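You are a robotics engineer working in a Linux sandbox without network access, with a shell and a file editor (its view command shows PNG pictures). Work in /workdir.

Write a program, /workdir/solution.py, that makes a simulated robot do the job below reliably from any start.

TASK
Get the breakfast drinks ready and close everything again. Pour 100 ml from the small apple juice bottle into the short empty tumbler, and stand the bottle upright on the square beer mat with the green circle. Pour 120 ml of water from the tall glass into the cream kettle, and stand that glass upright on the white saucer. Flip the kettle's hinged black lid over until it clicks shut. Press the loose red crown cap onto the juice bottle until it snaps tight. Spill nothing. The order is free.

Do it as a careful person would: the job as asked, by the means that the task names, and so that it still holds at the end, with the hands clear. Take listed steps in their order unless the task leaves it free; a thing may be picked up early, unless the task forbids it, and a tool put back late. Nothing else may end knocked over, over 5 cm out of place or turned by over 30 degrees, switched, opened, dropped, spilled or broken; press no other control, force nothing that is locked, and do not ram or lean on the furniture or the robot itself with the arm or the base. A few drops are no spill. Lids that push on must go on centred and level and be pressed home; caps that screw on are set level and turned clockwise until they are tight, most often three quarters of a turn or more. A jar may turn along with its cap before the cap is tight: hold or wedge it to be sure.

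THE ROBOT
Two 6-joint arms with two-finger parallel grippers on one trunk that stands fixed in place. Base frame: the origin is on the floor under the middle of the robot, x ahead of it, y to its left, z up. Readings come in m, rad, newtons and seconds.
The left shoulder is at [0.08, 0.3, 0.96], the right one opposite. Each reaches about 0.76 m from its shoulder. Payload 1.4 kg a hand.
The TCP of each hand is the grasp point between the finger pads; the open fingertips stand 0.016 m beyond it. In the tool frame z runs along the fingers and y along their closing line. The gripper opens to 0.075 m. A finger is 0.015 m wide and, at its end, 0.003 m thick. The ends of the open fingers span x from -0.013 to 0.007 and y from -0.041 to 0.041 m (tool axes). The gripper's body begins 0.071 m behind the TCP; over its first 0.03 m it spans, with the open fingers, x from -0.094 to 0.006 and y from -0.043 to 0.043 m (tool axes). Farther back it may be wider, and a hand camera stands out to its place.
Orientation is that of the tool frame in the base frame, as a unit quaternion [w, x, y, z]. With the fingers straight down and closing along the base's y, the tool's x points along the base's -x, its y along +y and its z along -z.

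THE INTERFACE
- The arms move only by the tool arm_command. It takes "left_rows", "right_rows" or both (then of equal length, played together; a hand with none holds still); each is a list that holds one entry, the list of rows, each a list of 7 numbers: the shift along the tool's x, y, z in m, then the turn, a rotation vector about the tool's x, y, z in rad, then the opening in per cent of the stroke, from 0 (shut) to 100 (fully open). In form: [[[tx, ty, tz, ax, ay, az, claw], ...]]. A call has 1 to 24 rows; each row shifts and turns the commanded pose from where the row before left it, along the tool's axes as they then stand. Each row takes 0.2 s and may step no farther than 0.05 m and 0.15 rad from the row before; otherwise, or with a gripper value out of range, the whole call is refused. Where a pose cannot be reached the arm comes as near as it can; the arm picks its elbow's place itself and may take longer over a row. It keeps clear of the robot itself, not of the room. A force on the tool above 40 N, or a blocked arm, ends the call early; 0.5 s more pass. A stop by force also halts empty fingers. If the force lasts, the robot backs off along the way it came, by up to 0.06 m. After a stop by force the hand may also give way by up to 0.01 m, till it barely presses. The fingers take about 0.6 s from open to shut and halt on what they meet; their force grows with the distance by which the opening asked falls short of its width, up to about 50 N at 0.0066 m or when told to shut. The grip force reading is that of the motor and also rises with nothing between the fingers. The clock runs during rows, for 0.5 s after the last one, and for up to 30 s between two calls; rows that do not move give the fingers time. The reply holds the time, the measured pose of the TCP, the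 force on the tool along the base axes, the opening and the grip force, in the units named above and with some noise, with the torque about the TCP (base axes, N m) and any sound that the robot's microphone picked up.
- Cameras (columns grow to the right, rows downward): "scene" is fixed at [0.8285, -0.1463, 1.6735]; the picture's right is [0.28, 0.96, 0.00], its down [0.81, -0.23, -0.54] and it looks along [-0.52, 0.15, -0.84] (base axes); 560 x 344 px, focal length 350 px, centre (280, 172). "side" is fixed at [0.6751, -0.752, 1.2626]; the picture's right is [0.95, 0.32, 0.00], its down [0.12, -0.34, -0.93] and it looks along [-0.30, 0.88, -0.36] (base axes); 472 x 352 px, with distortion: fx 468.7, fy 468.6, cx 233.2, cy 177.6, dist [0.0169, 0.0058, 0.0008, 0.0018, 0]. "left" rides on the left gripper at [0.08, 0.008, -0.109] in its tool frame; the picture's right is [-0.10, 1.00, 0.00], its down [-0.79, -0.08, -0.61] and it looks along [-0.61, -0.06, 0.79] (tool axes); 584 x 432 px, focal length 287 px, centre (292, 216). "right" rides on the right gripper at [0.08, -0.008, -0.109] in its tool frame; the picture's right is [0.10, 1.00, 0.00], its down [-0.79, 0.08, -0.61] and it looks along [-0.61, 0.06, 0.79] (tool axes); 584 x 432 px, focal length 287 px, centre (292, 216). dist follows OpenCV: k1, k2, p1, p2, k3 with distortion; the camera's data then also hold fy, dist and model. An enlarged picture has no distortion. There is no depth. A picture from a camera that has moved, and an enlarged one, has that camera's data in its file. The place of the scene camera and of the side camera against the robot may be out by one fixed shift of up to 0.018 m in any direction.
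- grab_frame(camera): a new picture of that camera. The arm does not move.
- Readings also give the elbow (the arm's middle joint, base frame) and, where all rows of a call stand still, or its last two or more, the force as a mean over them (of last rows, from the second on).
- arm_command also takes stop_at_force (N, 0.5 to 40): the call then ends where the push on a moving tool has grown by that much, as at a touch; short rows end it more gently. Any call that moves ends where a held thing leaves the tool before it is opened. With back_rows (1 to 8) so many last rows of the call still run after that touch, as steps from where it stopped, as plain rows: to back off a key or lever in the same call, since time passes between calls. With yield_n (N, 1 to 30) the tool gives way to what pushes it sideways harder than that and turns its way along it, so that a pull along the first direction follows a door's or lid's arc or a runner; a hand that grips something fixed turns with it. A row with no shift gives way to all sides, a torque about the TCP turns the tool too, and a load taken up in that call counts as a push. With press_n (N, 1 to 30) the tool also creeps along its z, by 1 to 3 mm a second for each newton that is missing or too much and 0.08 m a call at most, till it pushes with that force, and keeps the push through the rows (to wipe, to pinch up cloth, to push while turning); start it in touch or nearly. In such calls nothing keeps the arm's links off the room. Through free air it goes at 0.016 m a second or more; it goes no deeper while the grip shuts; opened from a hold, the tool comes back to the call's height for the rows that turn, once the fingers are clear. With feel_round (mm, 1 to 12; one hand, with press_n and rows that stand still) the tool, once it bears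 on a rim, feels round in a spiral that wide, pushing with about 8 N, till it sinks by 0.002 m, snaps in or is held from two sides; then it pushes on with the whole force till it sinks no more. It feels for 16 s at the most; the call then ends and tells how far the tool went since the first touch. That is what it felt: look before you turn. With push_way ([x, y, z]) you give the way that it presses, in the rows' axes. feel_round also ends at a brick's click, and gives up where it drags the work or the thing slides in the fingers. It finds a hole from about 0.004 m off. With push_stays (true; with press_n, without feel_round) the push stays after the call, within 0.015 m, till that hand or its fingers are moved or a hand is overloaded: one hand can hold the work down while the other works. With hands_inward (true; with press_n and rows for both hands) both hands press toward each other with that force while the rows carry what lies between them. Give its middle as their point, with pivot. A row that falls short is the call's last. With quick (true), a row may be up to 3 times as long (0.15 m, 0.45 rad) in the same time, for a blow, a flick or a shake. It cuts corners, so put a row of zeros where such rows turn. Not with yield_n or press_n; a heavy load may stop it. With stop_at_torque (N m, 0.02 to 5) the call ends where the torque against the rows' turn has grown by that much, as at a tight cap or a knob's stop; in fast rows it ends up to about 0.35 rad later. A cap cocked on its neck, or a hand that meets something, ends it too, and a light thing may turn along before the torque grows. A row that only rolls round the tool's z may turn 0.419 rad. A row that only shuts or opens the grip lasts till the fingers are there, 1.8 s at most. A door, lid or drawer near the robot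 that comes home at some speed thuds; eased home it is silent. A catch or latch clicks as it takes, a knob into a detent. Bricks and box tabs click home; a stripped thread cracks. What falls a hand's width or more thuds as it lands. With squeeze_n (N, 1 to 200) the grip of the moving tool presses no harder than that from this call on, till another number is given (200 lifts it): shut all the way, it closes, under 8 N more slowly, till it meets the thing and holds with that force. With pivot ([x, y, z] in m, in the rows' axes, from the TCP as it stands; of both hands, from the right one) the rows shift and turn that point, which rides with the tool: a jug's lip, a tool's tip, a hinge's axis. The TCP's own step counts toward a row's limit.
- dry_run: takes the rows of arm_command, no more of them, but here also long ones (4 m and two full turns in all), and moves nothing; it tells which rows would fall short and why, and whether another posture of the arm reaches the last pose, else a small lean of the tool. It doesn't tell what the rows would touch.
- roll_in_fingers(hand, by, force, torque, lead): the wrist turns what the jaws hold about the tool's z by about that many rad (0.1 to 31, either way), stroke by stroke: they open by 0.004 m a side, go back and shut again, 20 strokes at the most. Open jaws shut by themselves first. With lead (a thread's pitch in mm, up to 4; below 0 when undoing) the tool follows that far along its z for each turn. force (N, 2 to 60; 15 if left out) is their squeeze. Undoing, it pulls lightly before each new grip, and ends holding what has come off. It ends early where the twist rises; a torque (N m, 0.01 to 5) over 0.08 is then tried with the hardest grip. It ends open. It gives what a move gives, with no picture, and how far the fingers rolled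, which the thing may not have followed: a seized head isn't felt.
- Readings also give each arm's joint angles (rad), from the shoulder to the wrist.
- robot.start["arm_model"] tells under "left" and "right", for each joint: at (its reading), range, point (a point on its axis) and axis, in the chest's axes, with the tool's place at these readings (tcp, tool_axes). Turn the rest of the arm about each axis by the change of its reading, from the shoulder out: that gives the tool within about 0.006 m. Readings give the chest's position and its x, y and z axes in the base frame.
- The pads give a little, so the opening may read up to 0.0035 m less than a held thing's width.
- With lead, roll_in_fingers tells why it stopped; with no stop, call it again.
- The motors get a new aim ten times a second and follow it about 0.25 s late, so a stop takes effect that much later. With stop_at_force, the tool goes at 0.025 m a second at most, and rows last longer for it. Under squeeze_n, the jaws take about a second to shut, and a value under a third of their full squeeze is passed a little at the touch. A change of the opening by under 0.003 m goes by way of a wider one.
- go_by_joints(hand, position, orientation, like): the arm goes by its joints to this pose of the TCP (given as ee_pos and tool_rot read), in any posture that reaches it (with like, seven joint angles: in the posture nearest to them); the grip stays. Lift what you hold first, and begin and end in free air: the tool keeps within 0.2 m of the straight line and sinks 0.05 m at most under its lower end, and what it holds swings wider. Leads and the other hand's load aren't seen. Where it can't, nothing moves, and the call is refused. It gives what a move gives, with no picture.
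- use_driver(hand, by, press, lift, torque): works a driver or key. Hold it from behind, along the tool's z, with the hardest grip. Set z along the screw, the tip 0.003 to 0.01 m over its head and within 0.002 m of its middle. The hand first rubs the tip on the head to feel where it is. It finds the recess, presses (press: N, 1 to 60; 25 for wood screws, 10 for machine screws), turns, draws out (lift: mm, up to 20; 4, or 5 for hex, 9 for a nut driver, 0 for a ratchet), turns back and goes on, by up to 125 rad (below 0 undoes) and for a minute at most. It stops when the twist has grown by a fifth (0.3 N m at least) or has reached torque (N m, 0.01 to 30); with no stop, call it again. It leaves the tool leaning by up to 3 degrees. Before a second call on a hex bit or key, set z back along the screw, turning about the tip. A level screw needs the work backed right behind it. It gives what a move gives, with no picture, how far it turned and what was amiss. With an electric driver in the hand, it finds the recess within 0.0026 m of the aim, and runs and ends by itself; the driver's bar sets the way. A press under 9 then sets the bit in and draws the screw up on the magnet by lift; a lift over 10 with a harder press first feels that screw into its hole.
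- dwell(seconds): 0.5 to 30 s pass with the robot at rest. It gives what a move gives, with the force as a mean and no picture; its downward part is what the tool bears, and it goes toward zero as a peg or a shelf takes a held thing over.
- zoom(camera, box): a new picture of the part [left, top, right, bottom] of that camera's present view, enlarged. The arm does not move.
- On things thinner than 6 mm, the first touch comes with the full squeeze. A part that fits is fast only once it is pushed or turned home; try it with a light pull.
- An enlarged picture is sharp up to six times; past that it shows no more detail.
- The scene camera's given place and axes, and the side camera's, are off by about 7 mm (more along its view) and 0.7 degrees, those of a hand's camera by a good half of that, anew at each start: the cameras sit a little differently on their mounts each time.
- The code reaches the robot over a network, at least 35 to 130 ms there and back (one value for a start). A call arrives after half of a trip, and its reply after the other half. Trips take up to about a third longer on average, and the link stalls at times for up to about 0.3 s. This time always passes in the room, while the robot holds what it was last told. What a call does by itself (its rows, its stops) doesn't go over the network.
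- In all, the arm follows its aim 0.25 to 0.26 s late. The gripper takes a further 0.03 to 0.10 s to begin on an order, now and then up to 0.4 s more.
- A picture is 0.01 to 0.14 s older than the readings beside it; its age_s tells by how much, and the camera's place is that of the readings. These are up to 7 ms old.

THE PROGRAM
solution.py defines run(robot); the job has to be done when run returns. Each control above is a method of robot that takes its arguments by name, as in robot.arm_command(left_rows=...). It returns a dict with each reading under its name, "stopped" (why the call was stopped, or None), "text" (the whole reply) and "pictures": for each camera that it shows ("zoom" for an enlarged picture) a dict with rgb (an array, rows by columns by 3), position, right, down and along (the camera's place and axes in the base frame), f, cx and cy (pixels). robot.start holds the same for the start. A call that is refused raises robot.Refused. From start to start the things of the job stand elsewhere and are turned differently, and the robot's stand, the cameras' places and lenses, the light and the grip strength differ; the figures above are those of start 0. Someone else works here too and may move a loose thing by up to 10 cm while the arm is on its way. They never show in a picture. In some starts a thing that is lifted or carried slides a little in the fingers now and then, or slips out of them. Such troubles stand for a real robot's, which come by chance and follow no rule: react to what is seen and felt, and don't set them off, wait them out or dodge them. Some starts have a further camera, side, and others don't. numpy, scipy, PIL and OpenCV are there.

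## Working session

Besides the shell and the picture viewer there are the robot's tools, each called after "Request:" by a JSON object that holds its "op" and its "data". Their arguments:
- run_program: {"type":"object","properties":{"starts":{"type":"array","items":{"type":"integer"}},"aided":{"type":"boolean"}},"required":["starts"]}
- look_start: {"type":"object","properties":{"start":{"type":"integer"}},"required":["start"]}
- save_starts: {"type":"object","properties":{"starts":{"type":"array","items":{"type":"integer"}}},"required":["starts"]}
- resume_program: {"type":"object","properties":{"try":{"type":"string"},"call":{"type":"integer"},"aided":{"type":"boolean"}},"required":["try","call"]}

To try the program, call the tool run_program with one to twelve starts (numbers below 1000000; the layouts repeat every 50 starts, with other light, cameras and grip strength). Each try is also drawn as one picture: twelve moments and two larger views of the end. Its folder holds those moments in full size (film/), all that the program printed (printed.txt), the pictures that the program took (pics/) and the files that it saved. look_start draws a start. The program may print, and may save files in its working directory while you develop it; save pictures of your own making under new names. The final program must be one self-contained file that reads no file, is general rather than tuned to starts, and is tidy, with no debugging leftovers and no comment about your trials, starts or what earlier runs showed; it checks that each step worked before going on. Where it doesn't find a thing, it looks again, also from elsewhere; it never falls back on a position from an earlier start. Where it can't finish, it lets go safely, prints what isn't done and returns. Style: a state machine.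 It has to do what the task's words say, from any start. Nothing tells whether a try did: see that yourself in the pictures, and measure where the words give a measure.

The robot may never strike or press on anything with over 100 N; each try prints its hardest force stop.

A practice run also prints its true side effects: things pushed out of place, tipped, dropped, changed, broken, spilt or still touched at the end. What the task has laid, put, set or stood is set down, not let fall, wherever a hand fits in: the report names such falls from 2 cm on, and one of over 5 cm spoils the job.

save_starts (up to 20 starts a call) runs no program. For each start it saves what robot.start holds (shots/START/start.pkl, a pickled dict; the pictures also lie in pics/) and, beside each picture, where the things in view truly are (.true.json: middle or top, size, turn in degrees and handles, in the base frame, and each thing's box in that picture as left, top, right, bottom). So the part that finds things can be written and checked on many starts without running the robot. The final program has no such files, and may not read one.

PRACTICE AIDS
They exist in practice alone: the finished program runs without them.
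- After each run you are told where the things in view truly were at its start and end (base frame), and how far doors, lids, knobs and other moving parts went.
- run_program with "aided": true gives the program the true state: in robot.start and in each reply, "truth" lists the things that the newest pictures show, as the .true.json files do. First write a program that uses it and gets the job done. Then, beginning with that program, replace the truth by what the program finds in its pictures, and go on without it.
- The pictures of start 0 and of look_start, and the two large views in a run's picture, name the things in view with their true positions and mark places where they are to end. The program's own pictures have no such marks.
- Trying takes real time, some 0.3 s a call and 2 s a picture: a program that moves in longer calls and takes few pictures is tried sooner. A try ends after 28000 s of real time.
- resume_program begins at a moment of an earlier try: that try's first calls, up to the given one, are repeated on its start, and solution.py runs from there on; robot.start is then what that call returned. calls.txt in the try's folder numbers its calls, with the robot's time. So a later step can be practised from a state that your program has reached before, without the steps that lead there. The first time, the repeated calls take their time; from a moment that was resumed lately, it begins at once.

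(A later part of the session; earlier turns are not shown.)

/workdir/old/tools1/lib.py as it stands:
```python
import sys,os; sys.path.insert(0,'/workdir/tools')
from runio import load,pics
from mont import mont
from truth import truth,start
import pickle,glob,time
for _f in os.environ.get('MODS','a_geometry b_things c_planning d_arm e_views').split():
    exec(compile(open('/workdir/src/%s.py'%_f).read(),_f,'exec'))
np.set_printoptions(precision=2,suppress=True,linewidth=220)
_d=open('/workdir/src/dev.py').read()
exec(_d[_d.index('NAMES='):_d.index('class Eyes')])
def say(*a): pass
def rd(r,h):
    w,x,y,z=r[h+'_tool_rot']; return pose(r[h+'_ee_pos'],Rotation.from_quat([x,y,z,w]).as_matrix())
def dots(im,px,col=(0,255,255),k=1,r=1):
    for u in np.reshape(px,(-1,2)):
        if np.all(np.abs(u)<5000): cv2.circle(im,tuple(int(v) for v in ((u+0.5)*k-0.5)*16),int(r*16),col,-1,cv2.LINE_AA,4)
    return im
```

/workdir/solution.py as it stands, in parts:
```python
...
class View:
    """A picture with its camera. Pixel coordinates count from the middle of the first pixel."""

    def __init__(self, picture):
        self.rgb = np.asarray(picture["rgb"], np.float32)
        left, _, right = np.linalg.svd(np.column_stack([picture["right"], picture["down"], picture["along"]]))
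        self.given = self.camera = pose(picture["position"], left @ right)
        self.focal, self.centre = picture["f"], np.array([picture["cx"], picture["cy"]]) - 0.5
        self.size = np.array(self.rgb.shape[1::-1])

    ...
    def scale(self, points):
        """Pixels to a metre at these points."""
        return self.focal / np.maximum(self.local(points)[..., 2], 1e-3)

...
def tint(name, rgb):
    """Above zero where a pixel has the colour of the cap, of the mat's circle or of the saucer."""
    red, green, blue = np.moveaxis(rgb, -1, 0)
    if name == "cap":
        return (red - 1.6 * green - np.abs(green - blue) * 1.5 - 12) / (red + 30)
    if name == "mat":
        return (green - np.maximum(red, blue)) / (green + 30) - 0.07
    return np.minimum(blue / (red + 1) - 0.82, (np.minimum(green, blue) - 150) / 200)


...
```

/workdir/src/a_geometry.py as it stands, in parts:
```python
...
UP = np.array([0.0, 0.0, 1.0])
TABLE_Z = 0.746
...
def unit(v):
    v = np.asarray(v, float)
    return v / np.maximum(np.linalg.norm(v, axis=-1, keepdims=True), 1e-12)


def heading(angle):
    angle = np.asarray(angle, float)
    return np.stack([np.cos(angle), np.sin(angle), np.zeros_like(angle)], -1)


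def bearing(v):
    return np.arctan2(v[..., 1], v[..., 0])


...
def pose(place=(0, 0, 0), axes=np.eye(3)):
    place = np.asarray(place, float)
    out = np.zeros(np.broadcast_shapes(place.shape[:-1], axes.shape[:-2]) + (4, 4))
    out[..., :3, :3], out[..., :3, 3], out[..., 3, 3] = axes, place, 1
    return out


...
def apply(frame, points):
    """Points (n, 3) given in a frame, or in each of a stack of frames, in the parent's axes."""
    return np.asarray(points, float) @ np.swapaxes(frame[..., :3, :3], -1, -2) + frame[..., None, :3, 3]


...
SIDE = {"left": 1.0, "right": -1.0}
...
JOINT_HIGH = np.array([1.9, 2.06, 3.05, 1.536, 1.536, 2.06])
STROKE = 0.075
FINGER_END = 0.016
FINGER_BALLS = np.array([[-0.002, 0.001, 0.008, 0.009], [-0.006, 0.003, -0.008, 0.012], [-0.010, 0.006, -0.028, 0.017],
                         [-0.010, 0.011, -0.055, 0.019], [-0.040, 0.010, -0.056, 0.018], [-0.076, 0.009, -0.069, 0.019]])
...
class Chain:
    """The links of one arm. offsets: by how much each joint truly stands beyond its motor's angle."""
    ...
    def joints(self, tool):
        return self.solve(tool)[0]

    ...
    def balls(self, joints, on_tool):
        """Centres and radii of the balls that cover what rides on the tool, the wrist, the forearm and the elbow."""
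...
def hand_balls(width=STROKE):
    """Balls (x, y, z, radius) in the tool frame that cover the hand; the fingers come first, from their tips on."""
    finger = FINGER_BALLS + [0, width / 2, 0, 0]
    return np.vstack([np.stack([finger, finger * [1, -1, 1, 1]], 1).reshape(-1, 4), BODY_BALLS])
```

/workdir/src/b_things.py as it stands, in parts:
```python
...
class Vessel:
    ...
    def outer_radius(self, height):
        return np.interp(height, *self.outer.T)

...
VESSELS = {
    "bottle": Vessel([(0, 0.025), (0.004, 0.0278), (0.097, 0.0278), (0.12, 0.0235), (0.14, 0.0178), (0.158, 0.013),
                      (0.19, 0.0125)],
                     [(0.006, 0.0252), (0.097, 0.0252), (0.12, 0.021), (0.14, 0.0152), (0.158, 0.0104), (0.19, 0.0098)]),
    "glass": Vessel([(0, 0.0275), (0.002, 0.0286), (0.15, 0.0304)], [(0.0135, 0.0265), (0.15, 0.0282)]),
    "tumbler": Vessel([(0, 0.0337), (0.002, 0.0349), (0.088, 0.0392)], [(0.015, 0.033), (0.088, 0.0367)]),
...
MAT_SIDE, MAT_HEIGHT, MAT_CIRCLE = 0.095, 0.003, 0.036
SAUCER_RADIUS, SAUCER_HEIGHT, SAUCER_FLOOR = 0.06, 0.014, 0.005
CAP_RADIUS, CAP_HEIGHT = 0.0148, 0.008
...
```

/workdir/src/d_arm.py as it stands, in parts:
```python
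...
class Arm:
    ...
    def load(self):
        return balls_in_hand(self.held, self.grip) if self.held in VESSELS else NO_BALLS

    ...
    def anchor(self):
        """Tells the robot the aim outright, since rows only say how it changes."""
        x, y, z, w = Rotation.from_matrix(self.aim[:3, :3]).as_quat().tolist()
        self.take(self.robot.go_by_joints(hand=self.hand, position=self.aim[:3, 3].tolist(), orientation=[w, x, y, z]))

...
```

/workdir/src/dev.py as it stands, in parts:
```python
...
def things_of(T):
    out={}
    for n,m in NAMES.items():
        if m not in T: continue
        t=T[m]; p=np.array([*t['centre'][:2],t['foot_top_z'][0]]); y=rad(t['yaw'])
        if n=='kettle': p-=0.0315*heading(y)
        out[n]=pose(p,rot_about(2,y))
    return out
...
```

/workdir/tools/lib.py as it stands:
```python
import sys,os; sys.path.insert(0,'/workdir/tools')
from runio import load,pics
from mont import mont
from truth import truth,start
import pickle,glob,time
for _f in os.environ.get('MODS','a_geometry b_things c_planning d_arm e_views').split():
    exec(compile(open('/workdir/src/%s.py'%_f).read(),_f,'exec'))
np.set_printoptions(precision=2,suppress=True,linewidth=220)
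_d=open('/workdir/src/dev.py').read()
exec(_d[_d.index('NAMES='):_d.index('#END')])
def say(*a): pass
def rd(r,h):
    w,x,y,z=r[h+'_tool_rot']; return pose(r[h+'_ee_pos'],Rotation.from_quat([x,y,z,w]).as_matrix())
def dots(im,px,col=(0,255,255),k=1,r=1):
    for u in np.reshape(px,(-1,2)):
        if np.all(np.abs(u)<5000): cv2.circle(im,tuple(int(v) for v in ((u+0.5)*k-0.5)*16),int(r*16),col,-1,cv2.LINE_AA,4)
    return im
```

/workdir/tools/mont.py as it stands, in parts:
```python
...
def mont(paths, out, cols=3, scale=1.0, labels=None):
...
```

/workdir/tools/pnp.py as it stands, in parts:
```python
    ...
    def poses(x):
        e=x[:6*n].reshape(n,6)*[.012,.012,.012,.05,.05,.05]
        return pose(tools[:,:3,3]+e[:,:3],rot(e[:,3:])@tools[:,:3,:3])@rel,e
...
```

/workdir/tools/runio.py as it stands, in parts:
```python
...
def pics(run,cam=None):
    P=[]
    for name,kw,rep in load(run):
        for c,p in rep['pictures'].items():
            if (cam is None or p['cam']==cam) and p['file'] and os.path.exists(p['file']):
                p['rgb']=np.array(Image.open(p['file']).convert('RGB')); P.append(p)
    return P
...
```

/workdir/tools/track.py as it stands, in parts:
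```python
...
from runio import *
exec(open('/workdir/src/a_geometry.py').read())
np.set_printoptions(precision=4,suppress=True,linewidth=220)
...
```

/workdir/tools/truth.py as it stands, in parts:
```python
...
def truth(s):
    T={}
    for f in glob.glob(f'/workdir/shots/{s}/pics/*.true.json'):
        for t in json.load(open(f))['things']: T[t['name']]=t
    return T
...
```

Request:
{"op": "run_program", "data": {"starts": [0,1,2,3,4,5,6,7,8,9,10,11], "aided": true}}

```text
start 0: the program ran to its end; ended at 55 s after 36 calls; force stops 0; side effects: none; picture: runs/015_start0/film.png
truly, at the start (base frame, m): apple juice bottle middle [0.604, 0.117, 0.841], turned -54.0 degrees; whisky tumbler middle [0.471, 0.176, 0.79], turned 65.0 degrees; beer mat middle [0.256, 0.205, 0.747], turned -73.0 degrees; highball glass middle [0.52, -0.016, 0.821], turned -1.0 degrees; kettle middle [0.508, -0.222, 0.844], turned -166.0 degrees; left saucer middle [0.282, -0.064, 0.753], turned 93.0 degrees; kettle lid middle [0.488, -0.227, 1.002], turned to 81.8 degrees (shut 0.0, open 82.0); kettle switch middle [0.462, -0.134, 0.768], turned to 0.0 degrees (shut 0.0, open 14.0); crown cap middle [0.3, 0.06, 0.75], turned 90.0 degrees; table menu middle [0.77, 0.14, 0.816], turned -90.0 degrees
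truly, at the end (base frame, m): apple juice bottle middle [0.604, 0.117, 0.841], turned -54.0 degrees; whisky tumbler middle [0.471, 0.176, 0.79], turned 65.0 degrees; beer mat middle [0.256, 0.205, 0.747], turned -73.0 degrees; highball glass middle [0.52, -0.016, 0.821], turned -1.0 degrees; kettle middle [0.508, -0.222, 0.844], turned -166.0 degrees; left saucer middle [0.282, -0.064, 0.753], turned 93.0 degrees; kettle lid middle [0.488, -0.227, 1.002], turned to 81.8 degrees (shut 0.0, open 82.0)
truly, parts that move: kettle lid turns from 0 (shut) to 82 (open) degrees: 81.8 at the start, 81.8 to 81.8 on the way, 81.8 at the end; kettle switch turns from 0 (shut) to 14 (open) degrees: 0 at the start, 0 to 0 on the way, 0 at the end

start 1: the program ran to its end; ended at 54 s after 36 calls; force stops 0; side effects: none; picture: runs/015_start1/film.png
truly, at the start (base frame, m): apple juice bottle middle [0.444, 0.188, 0.841], turned -75.0 degrees; whisky tumbler middle [0.571, 0.162, 0.79], turned 123.0 degrees; beer mat middle [0.416, 0.303, 0.747], turned -80.0 degrees; highball glass middle [0.545, 0.047, 0.821], turned -138.0 degrees; kettle middle [0.553, -0.143, 0.844], turned 23.0 degrees; left saucer middle [0.281, -0.187, 0.753], turned -2.0 degrees; kettle lid middle [0.573, -0.134, 1.002], turned to 81.8 degrees (shut 0.0, open 82.0); crown cap middle [0.3, 0.11, 0.75], turned 90.0 degrees; kettle switch middle [0.613, -0.222, 0.768], turned to 0.0 degrees (shut 0.0, open 14.0); table menu middle [0.77, 0.19, 0.816], turned -90.0 degrees
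truly, at the end (base frame, m): apple juice bottle middle [0.444, 0.188, 0.841], turned -75.0 degrees; whisky tumbler middle [0.571, 0.162, 0.79], turned 123.0 degrees; beer mat middle [0.416, 0.303, 0.747], turned -80.0 degrees; highball glass middle [0.545, 0.047, 0.821], turned -138.0 degrees; kettle middle [0.553, -0.143, 0.844], turned 23.0 degrees; left saucer middle [0.281, -0.187, 0.753], turned -2.0 degrees; kettle lid middle [0.573, -0.134, 1.002], turned to 81.8 degrees (shut 0.0, open 82.0)
truly, parts that move: kettle lid turns from 0 (shut) to 82 (open) degrees: 81.8 at the start, 81.8 to 81.8 on the way, 81.8 at the end; kettle switch turns from 0 (shut) to 14 (open) degrees: 0 at the start, 0 to 0 on the way, 0 at the end

start 2: the program ran to its end; ended at 54 s after 36 calls; force stops 0; side effects: none; picture: runs/015_start2/film.png
truly, at the start (base frame, m): apple juice bottle middle [0.693, 0.192, 0.841], turned 73.0 degrees; whisky tumbler middle [0.512, 0.363, 0.79], turned 78.0 degrees; beer mat middle [0.359, 0.298, 0.747], turned -54.0 degrees; highball glass middle [0.482, -0.016, 0.821], turned 136.0 degrees; kettle middle [0.656, -0.026, 0.844], turned 80.0 degrees; left saucer middle [0.33, 0.043, 0.753], turned 162.0 degrees; kettle lid middle [0.659, -0.005, 1.002], turned to 81.8 degrees (shut 0.0, open 82.0); crown cap middle [0.35, 0.16, 0.75], turned 90.0 degrees; table menu middle [0.82, 0.24, 0.816], turned -90.0 degrees
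truly, at the end (base frame, m): apple juice bottle middle [0.693, 0.192, 0.841], turned 73.0 degrees; whisky tumbler middle [0.512, 0.363, 0.79], turned 78.0 degrees; beer mat middle [0.359, 0.298, 0.747], turned -54.0 degrees; highball glass middle [0.482, -0.016, 0.821], turned 136.0 degrees; kettle middle [0.656, -0.026, 0.844], turned 80.0 degrees; left saucer middle [0.33, 0.043, 0.753], turned 162.0 degrees; kettle lid middle [0.659, -0.005, 1.002], turned to 81.8 degrees (shut 0.0, open 82.0); crown cap middle [0.35, 0.16, 0.75], turned 90.0 degrees
truly, parts that move: kettle lid turns from 0 (shut) to 82 (open) degrees: 81.8 at the start, 81.8 to 81.8 on the way, 81.8 at the end

start 3: the program ran to its end; ended at 54 s after 36 calls; force stops 0; side effects: none; picture: runs/015_start3/film.png
truly, at the start (base frame, m): apple juice bottle middle [0.581, 0.209, 0.841], turned -124.0 degrees; whisky tumbler middle [0.593, 0.385, 0.79], turned -1.0 degrees; beer mat middle [0.383, 0.319, 0.747], turned 109.0 degrees; highball glass middle [0.427, 0.112, 0.821], turned -32.0 degrees; kettle middle [0.544, -0.112, 0.844], turned -176.0 degrees; left saucer middle [0.316, -0.094, 0.753], turned 108.0 degrees; kettle lid middle [0.522, -0.114, 1.002], turned to 81.8 degrees (shut 0.0, open 82.0); crown cap middle [0.35, 0.16, 0.75], turned 90.0 degrees; kettle switch middle [0.514, -0.017, 0.768], turned to 0.0 degrees (shut 0.0, open 14.0); table menu middle [0.82, 0.24, 0.816], turned -90.0 degrees
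truly, at the end (base frame, m): apple juice bottle middle [0.581, 0.209, 0.841], turned -124.0 degrees; whisky tumbler middle [0.593, 0.385, 0.79], turned -1.0 degrees; beer mat middle [0.383, 0.319, 0.747], turned 109.0 degrees; highball glass middle [0.427, 0.112, 0.821], turned -32.0 degrees; kettle middle [0.544, -0.112, 0.844], turned -176.0 degrees; left saucer middle [0.316, -0.094, 0.753], turned 108.0 degrees; kettle lid middle [0.522, -0.114, 1.002], turned to 81.8 degrees (shut 0.0, open 82.0); crown cap middle [0.35, 0.16, 0.75], turned 90.0 degrees
truly, parts that move: kettle lid turns from 0 (shut) to 82 (open) degrees: 81.8 at the start, 81.8 to 81.8 on the way, 81.8 at the end; kettle switch turns from 0 (shut) to 14 (open) degrees: 0 at the start, 0 to 0 on the way, 0 at the end

start 4: the program ran to its end; ended at 53 s after 36 calls; force stops 0; side effects: none; picture: runs/015_start4/film.png
truly, at the start (base frame, m): apple juice bottle middle [0.662, 0.174, 0.841], turned -105.0 degrees; whisky tumbler middle [0.779, 0.357, 0.79], turned -105.0 degrees; beer mat middle [0.466, 0.363, 0.747], turned -87.0 degrees; highball glass middle [0.531, 0.093, 0.821], turned -111.0 degrees; kettle middle [0.623, -0.1, 0.844], turned -94.0 degrees; left saucer middle [0.376, -0.077, 0.753], turned 61.0 degrees; kettle lid middle [0.622, -0.122, 1.002], turned to 81.8 degrees (shut 0.0, open 82.0); crown cap middle [0.4, 0.16, 0.75], turned 90.0 degrees; kettle switch middle [0.525, -0.118, 0.768], turned to 0.0 degrees (shut 0.0, open 14.0)
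truly, at the end (base frame, m): apple juice bottle middle [0.662, 0.174, 0.841], turned -105.0 degrees; whisky tumbler middle [0.779, 0.357, 0.79], turned -105.0 degrees; beer mat middle [0.466, 0.363, 0.747], turned -87.0 degrees; highball glass middle [0.531, 0.093, 0.821], turned -111.0 degrees; kettle middle [0.623, -0.1, 0.844], turned -94.0 degrees; left saucer middle [0.376, -0.077, 0.753], turned 61.0 degrees; kettle lid middle [0.622, -0.122, 1.002], turned to 81.8 degrees (shut 0.0, open 82.0)
truly, parts that move: kettle lid turns from 0 (shut) to 82 (open) degrees: 81.8 at the start, 81.8 to 81.8 on the way, 81.8 at the end; kettle switch turns from 0 (shut) to 14 (open) degrees: 0 at the start, 0 to 0 on the way, 0 at the end

start 5: the program ran to its end; ended at 56 s after 36 calls; force stops 0; side effects: none; picture: runs/015_start5/film.png
truly, at the start (base frame, m): apple juice bottle middle [0.667, 0.086, 0.841], turned 19.0 degrees; whisky tumbler middle [0.694, 0.211, 0.79], turned -106.0 degrees; beer mat middle [0.486, 0.241, 0.747], turned -104.0 degrees; highball glass middle [0.537, 0.128, 0.821], turned 74.0 degrees; kettle middle [0.621, -0.121, 0.844], turned 128.0 degrees; left saucer middle [0.322, -0.082, 0.753], turned 18.0 degrees; kettle lid middle [0.607, -0.104, 1.002], turned to 81.8 degrees (shut 0.0, open 82.0); crown cap middle [0.35, 0.11, 0.75], turned 90.0 degrees; kettle switch middle [0.683, -0.043, 0.768], turned to 0.0 degrees (shut 0.0, open 14.0); table menu middle [0.82, 0.19, 0.816], turned -90.0 degrees
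truly, at the end (base frame, m): apple juice bottle middle [0.667, 0.086, 0.841], turned 19.0 degrees; whisky tumbler middle [0.694, 0.211, 0.79], turned -106.0 degrees; beer mat middle [0.486, 0.241, 0.747], turned -104.0 degrees; highball glass middle [0.537, 0.128, 0.821], turned 74.0 degrees; kettle middle [0.621, -0.121, 0.844], turned 128.0 degrees; left saucer middle [0.322, -0.082, 0.753], turned 18.0 degrees; kettle lid middle [0.607, -0.104, 1.002], turned to 81.8 degrees (shut 0.0, open 82.0)
truly, parts that move: kettle lid turns from 0 (shut) to 82 (open) degrees: 81.8 at the start, 81.8 to 81.8 on the way, 81.8 at the end; kettle switch turns from 0 (shut) to 14 (open) degrees: 0 at the start, 0 to 0 on the way, 0 at the end

start 6: the program ran to its end; ended at 54 s after 36 calls; force stops 0; side effects: none; picture: runs/015_start6/film.png
truly, at the start (base frame, m): apple juice bottle middle [0.596, 0.129, 0.841], turned 85.0 degrees; whisky tumbler middle [0.713, 0.333, 0.79], turned 150.0 degrees; beer mat middle [0.432, 0.307, 0.747], turned 86.0 degrees; highball glass middle [0.375, -0.005, 0.821], turned -11.0 degrees; kettle middle [0.632, -0.082, 0.844], turned 112.0 degrees; left saucer middle [0.406, -0.133, 0.753], turned -168.0 degrees; kettle lid middle [0.624, -0.062, 1.002], turned to 81.8 degrees (shut 0.0, open 82.0); crown cap middle [0.35, 0.11, 0.75], turned 90.0 degrees; kettle switch middle [0.713, -0.024, 0.768], turned to 0.0 degrees (shut 0.0, open 14.0); table menu middle [0.82, 0.19, 0.816], turned -90.0 degrees
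truly, at the end (base frame, m): apple juice bottle middle [0.596, 0.129, 0.841], turned 85.0 degrees; whisky tumbler middle [0.713, 0.333, 0.79], turned 150.0 degrees; beer mat middle [0.432, 0.307, 0.747], turned 86.0 degrees; highball glass middle [0.375, -0.005, 0.821], turned -11.0 degrees; kettle middle [0.632, -0.082, 0.844], turned 112.0 degrees; left saucer middle [0.406, -0.133, 0.753], turned -168.0 degrees; kettle lid middle [0.624, -0.062, 1.002], turned to 81.8 degrees (shut 0.0, open 82.0)
truly, parts that move: kettle lid turns from 0 (shut) to 82 (open) degrees: 81.8 at the start, 81.8 to 81.8 on the way, 81.8 at the end; kettle switch turns from 0 (shut) to 14 (open) degrees: 0 at the start, 0 to 0 on the way, 0 at the end

start 7: the program ran to its end; ended at 54 s after 36 calls; force stops 0; side effects: none; picture: runs/015_start7/film.png
truly, at the start (base frame, m): apple juice bottle middle [0.581, 0.233, 0.841], turned 47.0 degrees; whisky tumbler middle [0.777, 0.165, 0.79], turned 159.0 degrees; beer mat middle [0.382, 0.214, 0.747], turned 30.0 degrees; highball glass middle [0.515, 0.091, 0.821], turned 120.0 degrees; kettle middle [0.591, -0.15, 0.844], turned -174.0 degrees; left saucer middle [0.366, -0.145, 0.753], turned -170.0 degrees; kettle lid middle [0.569, -0.153, 1.002], turned to 81.8 degrees (shut 0.0, open 82.0); crown cap middle [0.4, 0.11, 0.75], turned 90.0 degrees; kettle switch middle [0.557, -0.056, 0.768], turned to 0.0 degrees (shut 0.0, open 14.0)
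truly, at the end (base frame, m): apple juice bottle middle [0.581, 0.233, 0.841], turned 47.0 degrees; whisky tumbler middle [0.777, 0.165, 0.79], turned 159.0 degrees; beer mat middle [0.382, 0.214, 0.747], turned 30.0 degrees; highball glass middle [0.515, 0.091, 0.821], turned 120.0 degrees; kettle middle [0.591, -0.15, 0.844], turned -174.0 degrees; left saucer middle [0.366, -0.145, 0.753], turned -170.0 degrees; kettle lid middle [0.569, -0.153, 1.002], turned to 81.8 degrees (shut 0.0, open 82.0)
truly, parts that move: kettle lid turns from 0 (shut) to 82 (open) degrees: 81.8 at the start, 81.8 to 81.8 on the way, 81.8 at the end; kettle switch turns from 0 (shut) to 14 (open) degrees: 0 at the start, 0 to 0 on the way, 0 at the end

start 8: the program ran to its end; ended at 53 s after 36 calls; force stops 0; side effects: none; picture: runs/015_start8/film.png
truly, at the start (base frame, m): apple juice bottle middle [0.673, 0.133, 0.841], turned -159.0 degrees; whisky tumbler middle [0.628, 0.272, 0.79], turned 112.0 degrees; beer mat middle [0.421, 0.262, 0.747], turned 117.0 degrees; highball glass middle [0.395, -0.008, 0.821], turned 30.0 degrees; kettle middle [0.595, -0.08, 0.844], turned 90.0 degrees; left saucer middle [0.431, -0.208, 0.753], turned -103.0 degrees; kettle lid middle [0.594, -0.058, 1.002], turned to 81.8 degrees (shut 0.0, open 82.0); crown cap middle [0.4, 0.11, 0.75], turned 90.0 degrees; kettle switch middle [0.691, -0.055, 0.768], turned to 0.0 degrees (shut 0.0, open 14.0)
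truly, at the end (base frame, m): apple juice bottle middle [0.673, 0.133, 0.841], turned -159.0 degrees; whisky tumbler middle [0.628, 0.272, 0.79], turned 112.0 degrees; beer mat middle [0.421, 0.262, 0.747], turned 117.0 degrees; highball glass middle [0.395, -0.008, 0.821], turned 30.0 degrees; kettle middle [0.595, -0.08, 0.844], turned 90.0 degrees; left saucer middle [0.431, -0.208, 0.753], turned -103.0 degrees; kettle lid middle [0.594, -0.058, 1.002], turned to 81.8 degrees (shut 0.0, open 82.0)
truly, parts that move: kettle lid turns from 0 (shut) to 82 (open) degrees: 81.8 at the start, 81.8 to 81.8 on the way, 81.8 at the end; kettle switch turns from 0 (shut) to 14 (open) degrees: 0 at the start, 0 to 0 on the way, 0 at the end

start 9: the program ran to its end; ended at 53 s after 36 calls; force stops 0; side effects: none; picture: runs/015_start9/film.png
truly, at the start (base frame, m): apple juice bottle middle [0.646, -0.024, 0.841], turned -76.0 degrees; whisky tumbler middle [0.739, 0.278, 0.79], turned -143.0 degrees; beer mat middle [0.472, 0.236, 0.747], turned -87.0 degrees; highball glass middle [0.551, -0.028, 0.821], turned 102.0 degrees; kettle middle [0.672, -0.23, 0.844], turned -3.0 degrees; left saucer middle [0.45, -0.232, 0.753], turned 52.0 degrees; kettle lid middle [0.694, -0.231, 1.002], turned to 81.8 degrees (shut 0.0, open 82.0); crown cap middle [0.4, 0.06, 0.75], turned 90.0 degrees; kettle switch middle [0.691, -0.328, 0.768], turned to 0.0 degrees (shut 0.0, open 14.0)
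truly, at the end (base frame, m): apple juice bottle middle [0.646, -0.024, 0.841], turned -76.0 degrees; whisky tumbler middle [0.739, 0.278, 0.79], turned -143.0 degrees; beer mat middle [0.472, 0.236, 0.747], turned -87.0 degrees; highball glass middle [0.551, -0.028, 0.821], turned 102.0 degrees; kettle middle [0.672, -0.23, 0.844], turned -3.0 degrees; left saucer middle [0.45, -0.232, 0.753], turned 52.0 degrees; kettle lid middle [0.694, -0.231, 1.002], turned to 81.8 degrees (shut 0.0, open 82.0)
truly, parts that move: kettle lid turns from 0 (shut) to 82 (open) degrees: 81.8 at the start, 81.8 to 81.8 on the way, 81.8 at the end; kettle switch turns from 0 (shut) to 14 (open) degrees: 0 at the start, 0 to 0 on the way, 0 at the end

start 10: the program ran to its end; ended at 54 s after 36 calls; force stops 0; side effects: none; picture: runs/015_start10/film.png
truly, at the start (base frame, m): apple juice bottle middle [0.501, 0.098, 0.841], turned 13.0 degrees; whisky tumbler middle [0.545, 0.238, 0.79], turned 32.0 degrees; beer mat middle [0.347, 0.276, 0.747], turned -132.0 degrees; highball glass middle [0.291, 0.014, 0.821], turned -136.0 degrees; kettle middle [0.61, -0.106, 0.844], turned 1.0 degrees; left saucer middle [0.373, -0.167, 0.753], turned 25.0 degrees; kettle lid middle [0.632, -0.105, 1.002], turned to 81.8 degrees (shut 0.0, open 82.0); crown cap middle [0.3, 0.11, 0.75], turned 90.0 degrees; kettle switch middle [0.636, -0.202, 0.768], turned to 0.0 degrees (shut 0.0, open 14.0); table menu middle [0.77, 0.19, 0.816], turned -90.0 degrees
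truly, at the end (base frame, m): apple juice bottle middle [0.501, 0.098, 0.841], turned 13.0 degrees; whisky tumbler middle [0.545, 0.238, 0.79], turned 32.0 degrees; beer mat middle [0.347, 0.276, 0.747], turned -132.0 degrees; highball glass middle [0.291, 0.014, 0.821], turned -136.0 degrees; kettle middle [0.61, -0.106, 0.844], turned 1.0 degrees; left saucer middle [0.373, -0.167, 0.753], turned 25.0 degrees; kettle lid middle [0.632, -0.105, 1.002], turned to 81.8 degrees (shut 0.0, open 82.0)
truly, parts that move: kettle lid turns from 0 (shut) to 82 (open) degrees: 81.8 at the start, 81.8 to 81.8 on the way, 81.8 at the end; kettle switch turns from 0 (shut) to 14 (open) degrees: 0 at the start, 0 to 0 on the way, 0 at the end

start 11: the program ran to its end; ended at 55 s after 36 calls; force stops 0; side effects: none; picture: runs/015_start11/film.png
truly, at the start (base frame, m): apple juice bottle middle [0.638, 0.044, 0.841], turned 31.0 degrees; whisky tumbler middle [0.649, 0.308, 0.79], turned -167.0 degrees; beer mat middle [0.405, 0.301, 0.747], turned 19.0 degrees; highball glass middle [0.461, 0.061, 0.821], turned 103.0 degrees; kettle middle [0.6, -0.177, 0.844], turned -11.0 degrees; left saucer middle [0.331, -0.001, 0.753], turned 154.0 degrees; kettle lid middle [0.621, -0.181, 1.002], turned to 81.8 degrees (shut 0.0, open 82.0); crown cap middle [0.35, 0.11, 0.75], turned 90.0 degrees; kettle switch middle [0.604, -0.277, 0.768], turned to 0.0 degrees (shut 0.0, open 14.0); table menu middle [0.82, 0.19, 0.816], turned -90.0 degrees
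truly, at the end (base frame, m): apple juice bottle middle [0.638, 0.044, 0.841], turned 31.0 degrees; whisky tumbler middle [0.649, 0.308, 0.79], turned -167.0 degrees; beer mat middle [0.405, 0.301, 0.747], turned 19.0 degrees; highball glass middle [0.461, 0.061, 0.821], turned 103.0 degrees; kettle middle [0.6, -0.177, 0.844], turned -11.0 degrees; left saucer middle [0.331, -0.001, 0.753], turned 154.0 degrees; kettle lid middle [0.621, -0.181, 1.002], turned to 81.8 degrees (shut 0.0, open 82.0)
truly, parts that move: kettle lid turns from 0 (shut) to 82 (open) degrees: 81.8 at the start, 81.8 to 81.8 on the way, 81.8 at the end; kettle switch turns from 0 (shut) to 14 (open) degrees: 0 at the start, 0 to 0 on the way, 0 at the end
```

```bash
ls /workdir/runs | tail -12
```

```text
015_start0
015_start1
015_start10
015_start11
015_start2
015_start3
015_start4
015_start5
015_start6
015_start7
015_start8
015_start9
```

```bash
cd /workdir; cat > /tmp/t.py <<'E'
import os; os.environ['MODS']='a_geometry b_things d_arm e_views'
exec(open('/workdir/tools/lib.py').read())
P=pics('015_start3')
H=[p for p in P if p['cam'] in SIDE and p['i']>0]
mont([p['rgb'] for p in H[:2]+H[3:7]+H[7:10]],'view/a.png',3,1.0)
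Z=[p for p in P if p['zoom']]
print([p['rgb'].shape for p in Z],[round(p['f']) for p in Z])
mont([p['rgb'] for p in Z],'view/b.png',4,1.0)
E
OMP_NUM_THREADS=1 python3 /tmp/t.py
```

```text
[(344, 560, 3), (344, 560, 3), (344, 560, 3), (344, 560, 3), (344, 560, 3), (344, 560, 3), (344, 560, 3)] [2622, 3387, 3387, 3188, 2803, 1452, 2956]
```

View /workdir/view/a.png

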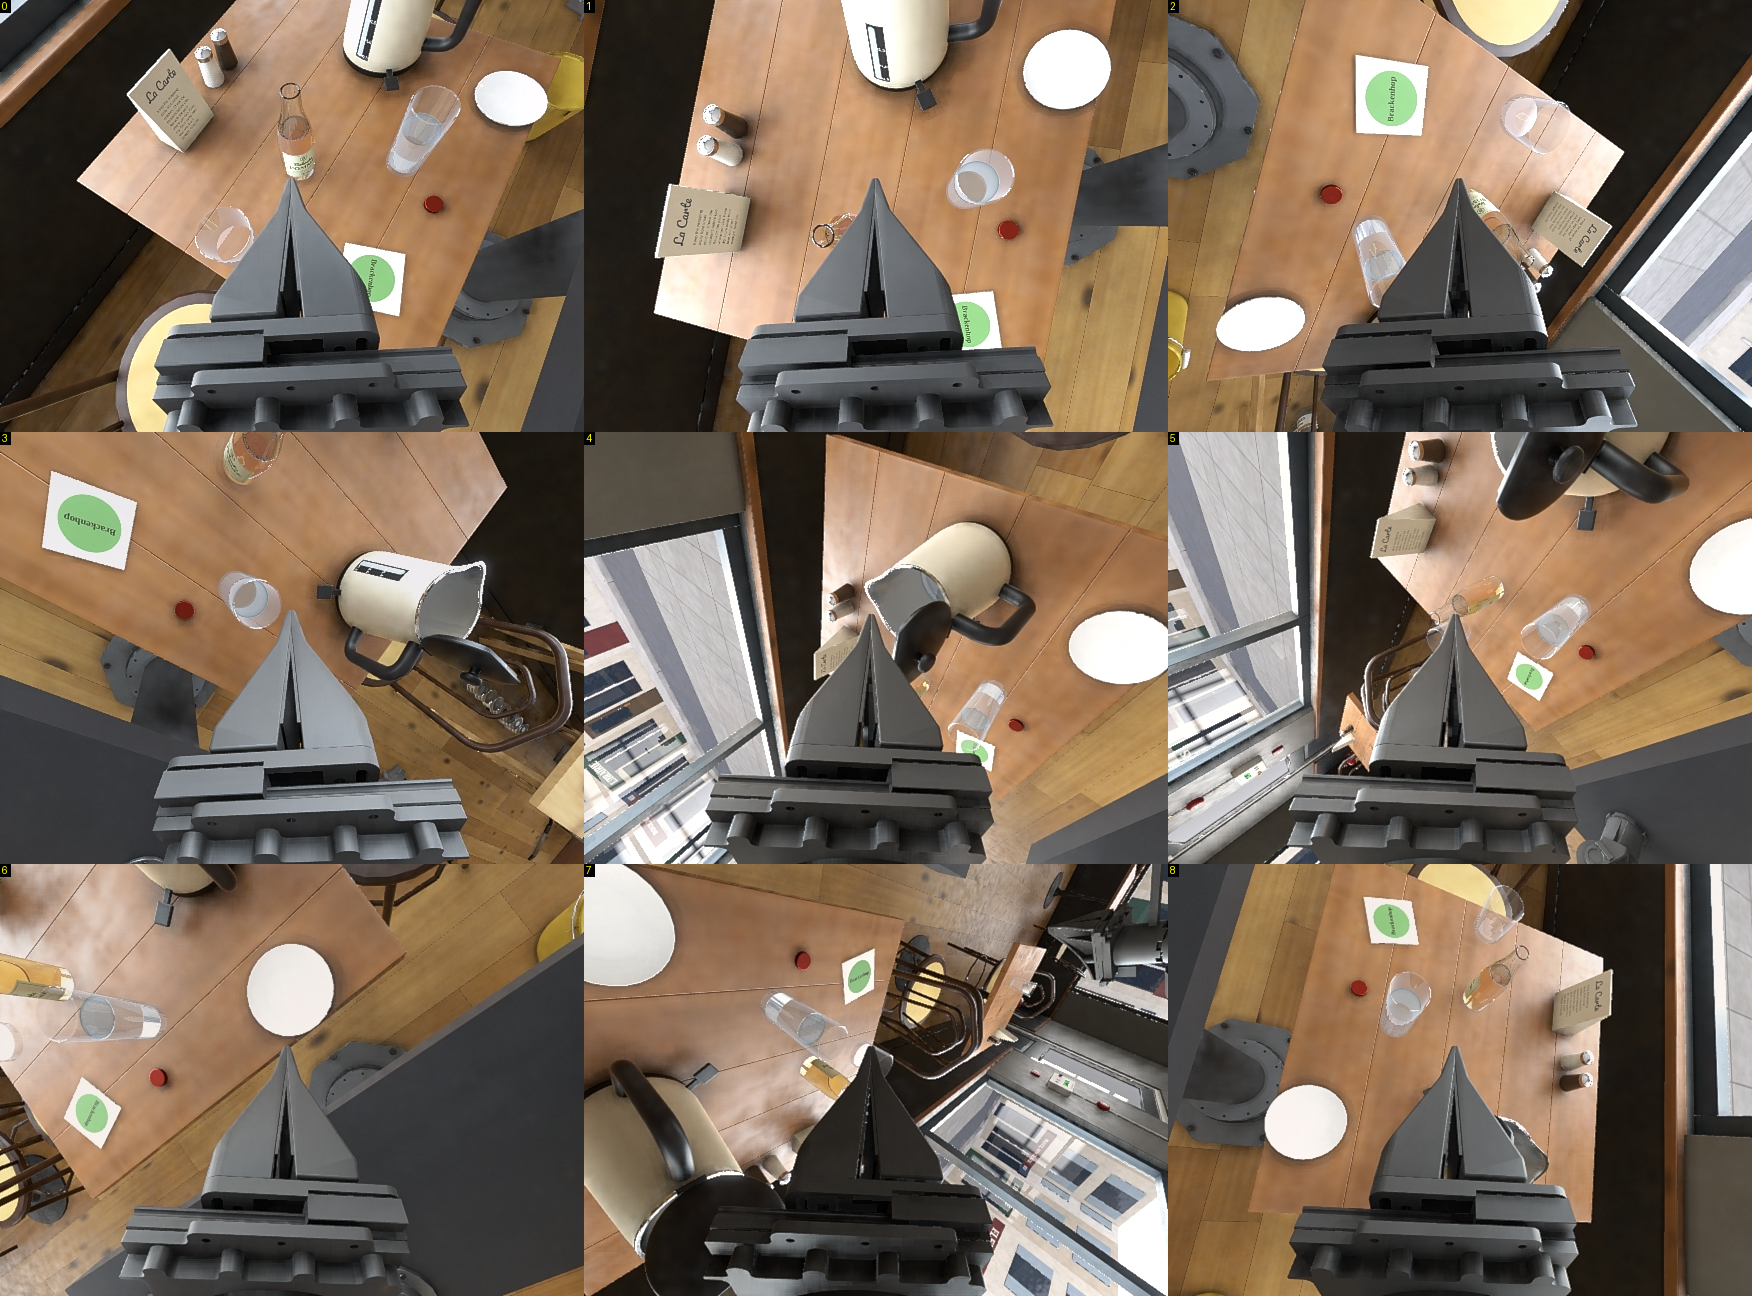

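View /workdir/view/b.png

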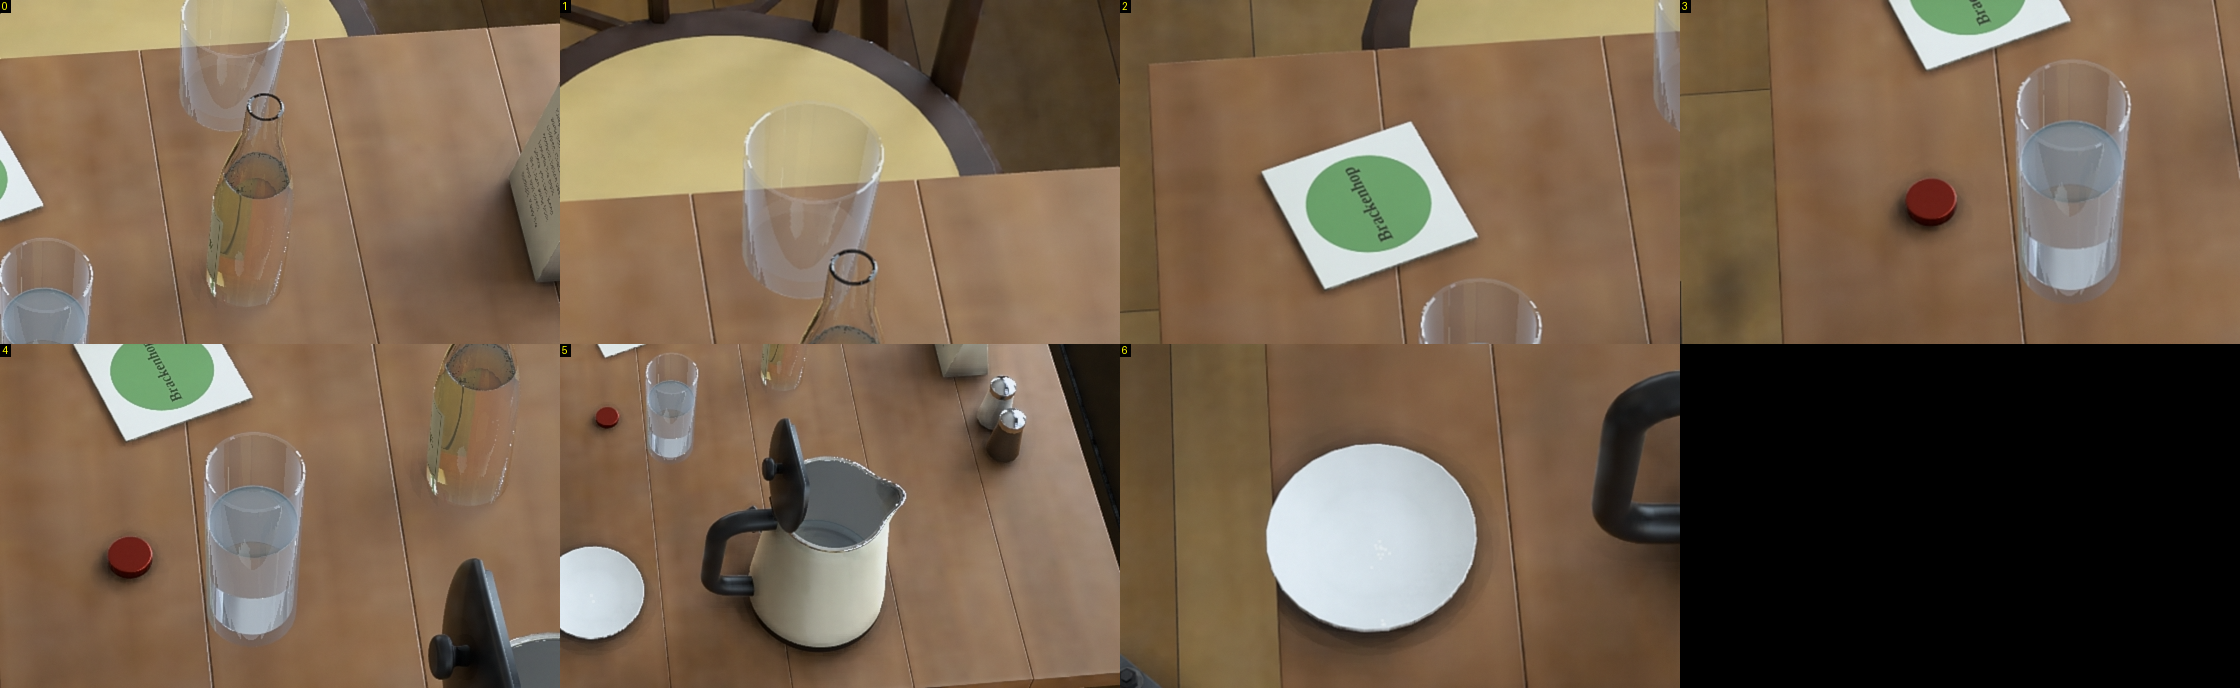

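```bash
cd /workdir; cat > src/e_views.py <<'E'


# ---------------------------------------------------------------------------------------------------------------
# Pictures. A thing is where the edges that it would show agree best with the edges in the pictures.
# ---------------------------------------------------------------------------------------------------------------

class View:
    """A picture with its camera. Pixel coordinates count from the middle of the first pixel."""

    def __init__(self, name, picture):
        self.name, self.rgb = name, np.ascontiguousarray(picture["rgb"], np.uint8)
        left, _, right = np.linalg.svd(np.column_stack([picture["right"], picture["down"], picture["along"]]))
        self.given = self.camera = pose(picture["position"], left @ right)
        self.focal, self.centre = picture["f"], np.array([picture["cx"], picture["cy"]]) - 0.5
        self.size = np.array(self.rgb.shape[1::-1])
        self.motors, self.on_tool, self.robot_balls = None, None, NO_BALLS

    def local(self, points):
        return (points - self.camera[:3, 3]) @ self.camera[:3, :3]

    def project(self, points):
        local = self.local(points)
        return self.centre + self.focal * local[..., :2] / np.maximum(local[..., 2:], 1e-3)

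    def scale(self, points):
        """Pixels to a metre at these points."""
        return self.focal / np.maximum(self.local(points)[..., 2], 0.05)

    def on_plane(self, pixels, height):
        rays = np.concatenate([(pixels - self.centre) / self.focal, np.ones_like(pixels[..., :1])], -1) @ self.camera[:3, :3].T
        return self.camera[:3, 3] + rays * (height - self.camera[2, 3]) / np.minimum(rays[..., 2:], -1e-3)

    def inside(self, pixels, margin=2):
        return ((pixels >= margin) & (pixels <= self.size - 1 - margin)).all(-1)

    def depths(self, balls):
        """For each pixel, how far the camera sees before one of the balls gets in its way."""
        depths = np.full(self.rgb.shape[:2], 9, np.float32)
        centres = self.local(balls[:, :3])
        ring = heading(np.arange(16) * np.pi / 8)
        for centre, radius in sorted(zip(centres, balls[:, 3]), key=lambda ball: -ball[0][2]):
            if centre[2] > radius + 0.01:
                first = unit(np.cross(centre, [0.01, 1, 0]))
                edge = centre + radius * ring @ [first, np.cross(unit(centre), first), centre]
                pixels = self.centre + self.focal * edge[:, :2] / edge[:, 2:]
                cv2.fillConvexPoly(depths, np.clip(pixels, -9999, 9999).round().astype(np.int32), centre[2] - radius / 2)
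        return depths

    def grain(self, blur):
        """The direction of the edge at each pixel as a vector of twice its angle, of length one for a plain edge."""
        image = cv2.GaussianBlur(self.rgb.astype(np.float32), (0, 0), float(np.clip(blur / 2, 0.6, 1.5)))
        dx, dy = cv2.Scharr(image, -1, 1, 0, scale=1 / 32), cv2.Scharr(image, -1, 0, 1, scale=1 / 32)
        xx, yy, xy = (cv2.transform(product, np.ones((1, 3))) for product in (dx * dx, dy * dy, dx * dy))
        power = xx + yy
        power += 6 * np.percentile(power[::4, ::4], 40) + 1
        return cv2.GaussianBlur(np.dstack([(yy - xx) / power, -2 * xy / power]), (0, 0), max(0.5, blur))


def sample(image, pixels):
    flat = pixels.reshape(-1, 2).astype(np.float32)
    padded = np.resize(flat, (len(flat) // 4096 + 1, min(len(flat), 4096), 2))
    values = cv2.remap(image, padded, None, cv2.INTER_LINEAR, borderMode=cv2.BORDER_REPLICATE)
    return values.reshape((-1,) + image.shape[2:])[:len(flat)].reshape(pixels.shape[:-1] + image.shape[2:])


class EdgeMap:
    """The edges of a view, blurred over so many metres at a place, and what hides parts of that view."""

    def __init__(self, view, place, blur, blockers=NO_BALLS):
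        self.view = view
        self.layers = np.dstack([view.grain(blur * view.scale(place)), view.depths(np.vstack([view.robot_balls, blockers]))])

    def agreement(self, points, tangents, weights, shift=0.0):
        """The summed agreement of edges with the picture, and the summed weight of those that are in sight."""
        view = self.view
        local, along = view.local(points), tangents @ view.camera[:3, :3]
        depth = np.maximum(local[..., 2:], 1e-3)
        flat = local[..., :2] / depth
        pixels = view.centre + view.focal * flat + shift
        u, v = np.moveaxis(along[..., :2] - flat * along[..., 2:], -1, 0)
        cosine, sine, free = np.moveaxis(sample(self.layers, pixels), -1, 0)
        seen = weights * view.inside(pixels) * (local[..., 2] > 0.03) * (local[..., 2] < free)
        return (seen * (cosine * (u * u - v * v) + sine * 2 * u * v) / (u * u + v * v + 1e-9)).sum(-1), seen.sum(-1)


DISCS = {"cap": (CAP_RADIUS, CAP_HEIGHT / 2), "mat": (MAT_CIRCLE, MAT_HEIGHT), "saucer": (SAUCER_RADIUS, SAUCER_HEIGHT)}


def circle(radius, height, angles):
    """Points, tangents and weights of a circle about the z axis."""
    outward = heading(angles)
    return radius * outward + height * UP, np.cross(UP, outward), np.ones(np.shape(angles))


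def joined(parts):
    points, tangents, weights = zip(*parts)
    return np.concatenate(points, -2), np.concatenate(tangents, -2), np.concatenate(weights, -1)


def outline(name, frames, eye, count=24):
    """Points, tangents and weights of the edges that a thing shows to an eye, for each of its poses."""
    eye = ((eye - frames[..., :3, 3])[..., None, :] @ frames[..., :3, :3])
    facing, away = bearing(eye), np.hypot(eye[..., 0], eye[..., 1])
    turns = facing + (np.arange(count) + 0.5) * 2 * np.pi / count
    if name in DISCS:
        parts = [circle(*DISCS[name], turns)]
    else:
        vessel = VESSELS[name]
        heights = (np.arange(count // 2) + 0.5) * vessel.height / (count // 2)
        radii = vessel.outer_radius(heights)
        slopes = (vessel.outer_radius(heights + 0.003) - vessel.outer_radius(heights - 0.003)) / 0.006
        cosine = (radii - slopes * (heights - eye[..., 2])) / away
        parts = []
        for side in (-1, 1):
            outward = heading(facing + side * np.arccos(np.clip(cosine, -1, 1)))
            parts.append((radii[:, None] * outward + heights[:, None] * UP, slopes[:, None] * outward + UP,
                          (np.abs(cosine) < 1) * 1.0))
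        foot = facing + np.linspace(-1.2, 1.2, count // 3)
        parts += [circle(vessel.mouth - 0.001, vessel.height, turns), circle(vessel.outer[1, 1], 0.002, foot)]
    points, tangents, weights = joined(parts)
    return apply(frames, points), tangents @ np.swapaxes(frames[..., :3, :3], -1, -2), weights


def tint(name, rgb):
    """Above zero where a pixel has the colour of the cap, of the mat's circle or of the saucer."""
    red, green, blue = np.moveaxis(rgb.astype(np.float32), -1, 0)
    if name == "cap":
        return (red - 1.6 * green - np.abs(green - blue) * 1.5 - 12) / (red + 30)
    if name == "mat":
        return (green - np.maximum(red, blue)) / (green + 30) - 0.07
    return np.minimum(blue / (red + 1) - 0.82, (np.minimum(green, blue) - 150) / 200)


def spot_disc(view, name):
    """The place on the table of the roundest patch that has a disc's colour and size, or None."""
    radius, height = DISCS[name]
    mask = (tint(name, cv2.GaussianBlur(view.rgb, (0, 0), 0.8)) > 0).astype(np.uint8)
    best, best_share = None, 0.72
    for contour in cv2.findContours(mask, cv2.RETR_EXTERNAL, cv2.CHAIN_APPROX_NONE)[0]:
        if len(contour) >= 10 and view.inside(contour[:, 0], 1).all():
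            points = view.on_plane(contour[:, 0], TABLE_Z + height)[:, :2].astype(np.float32)
            middle, extent = cv2.minEnclosingCircle(points)
            if 0.7 < extent / radius < 1.4 and 0.1 < middle[0] < 0.9 and abs(middle[1]) < 0.6:
                share = cv2.contourArea(points) / (np.pi * extent ** 2)
                if share > best_share:
                    best, best_share = np.array([*middle, TABLE_Z]), share
    return best
E
sed -i 's/^CAP_RADIUS, CAP_HEIGHT.*/&/' src/b_things.py
python3 - <<'E'
p='/workdir/src/a_geometry.py'; s=open(p).read()
s=s.replace("STROKE = 0.075\n","STROKE = 0.075\nNO_BALLS = np.zeros((0, 4))\n")
open(p,'w').write(s)
E
cat >> tools/lib.py <<'E'
def survey_views(run):
    P=pics(run); V=[]; st=load(run)[0][2]
    for p in P:
        if p['i']==0: continue
        v=View(p['cam'],p); v.zoomed=p['zoom']; v.state=p['state']
        if v.name in SIDE:
            r=rd(p['state'],v.name); v.motors=Chain(v.name).joints(r); v.on_tool=np.linalg.inv(r)@v.given
        B=[]
        for h in SIDE:
            c,r=Chain(h).balls(Chain(h).joints(rd(p['state'],h)),hand_balls(p['state'][h+'_width'])); B.append(np.column_stack([c,r]))
        v.robot_balls=np.vstack(B); V.append(v)
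    return V,{h:Chain(h).joints(rd(st,h)) for h in SIDE}
E
cat > /tmp/t.py <<'E'
import os; os.environ['MODS']='a_geometry b_things d_arm e_views'
exec(open('/workdir/tools/lib.py').read())
for s in range(12):
    V,q0=survey_views('015_start%d'%s); W=things_of(truth(s)); line=''
    for v in V:
        if v.zoomed: continue
        line+=' '+v.name[0]+':'
        for n in DISCS:
            p=spot_disc(v,n); line+='-' if p is None else (n[0] if np.linalg.norm(p-W[n][:3,3])<0.07 else 'X')
    print(s,line)
E
OMP_NUM_THREADS=1 python3 /tmp/t.py
```

```text
0  s:cms l:cms l:cms l:cms l:cms l:cm- r:cm- r:cm- r:cms r:cm- r:cms s:cms
1  s:cm- l:c-s l:c-- l:cm- l:cms l:cm- r:c-- r:c-- r:XXs r:cX- r:c-s s:cm-
2  s:cms l:cms l:cms l:cms l:cms l:cms r:cms r:cms r:cms r:cms r:cms s:cms
3  s:-ms l:cms l:c-s l:cms l:cms l:cm- r:cm- r:cm- r:cms r:cm- r:cms s:-ms
4  s:-m- l:c-s l:c-s l:cms l:cms l:c-- r:c-s r:cms r:cms r:cm- r:cms s:-m-
5  s:-ms l:cms l:c-s l:cms l:cms l:cm- r:cm- r:cm- r:cms r:cm- r:cms s:cms
6  s:cms l:c-- l:c-- l:cm- l:cm- l:cm- r:--s r:-m- r:cXs r:cm- r:cmX s:cms
7  s:cms l:cms l:cm- l:cms l:cms l:cm- r:cms r:cm- r:cms r:cm- r:cms s:cms
8  s:c-s l:cm- l:c-- l:cms l:cm- l:cmX r:-ms r:cm- r:cm- r:cm- r:cmX s:--s
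9  s:cms l:cm- l:c-- l:cms l:cm- l:cms r:c-s r:cm- r:cm- r:cm- r:cm- s:cms
10  s:cms l:cms l:cm- l:cms l:cm- l:cm- r:--s r:cm- r:-ms r:-m- r:cms s:cms
11  s:cms l:cms l:c-s l:cms l:cms l:cms r:cms r:cms r:cms r:cms r:cms s:cms
```

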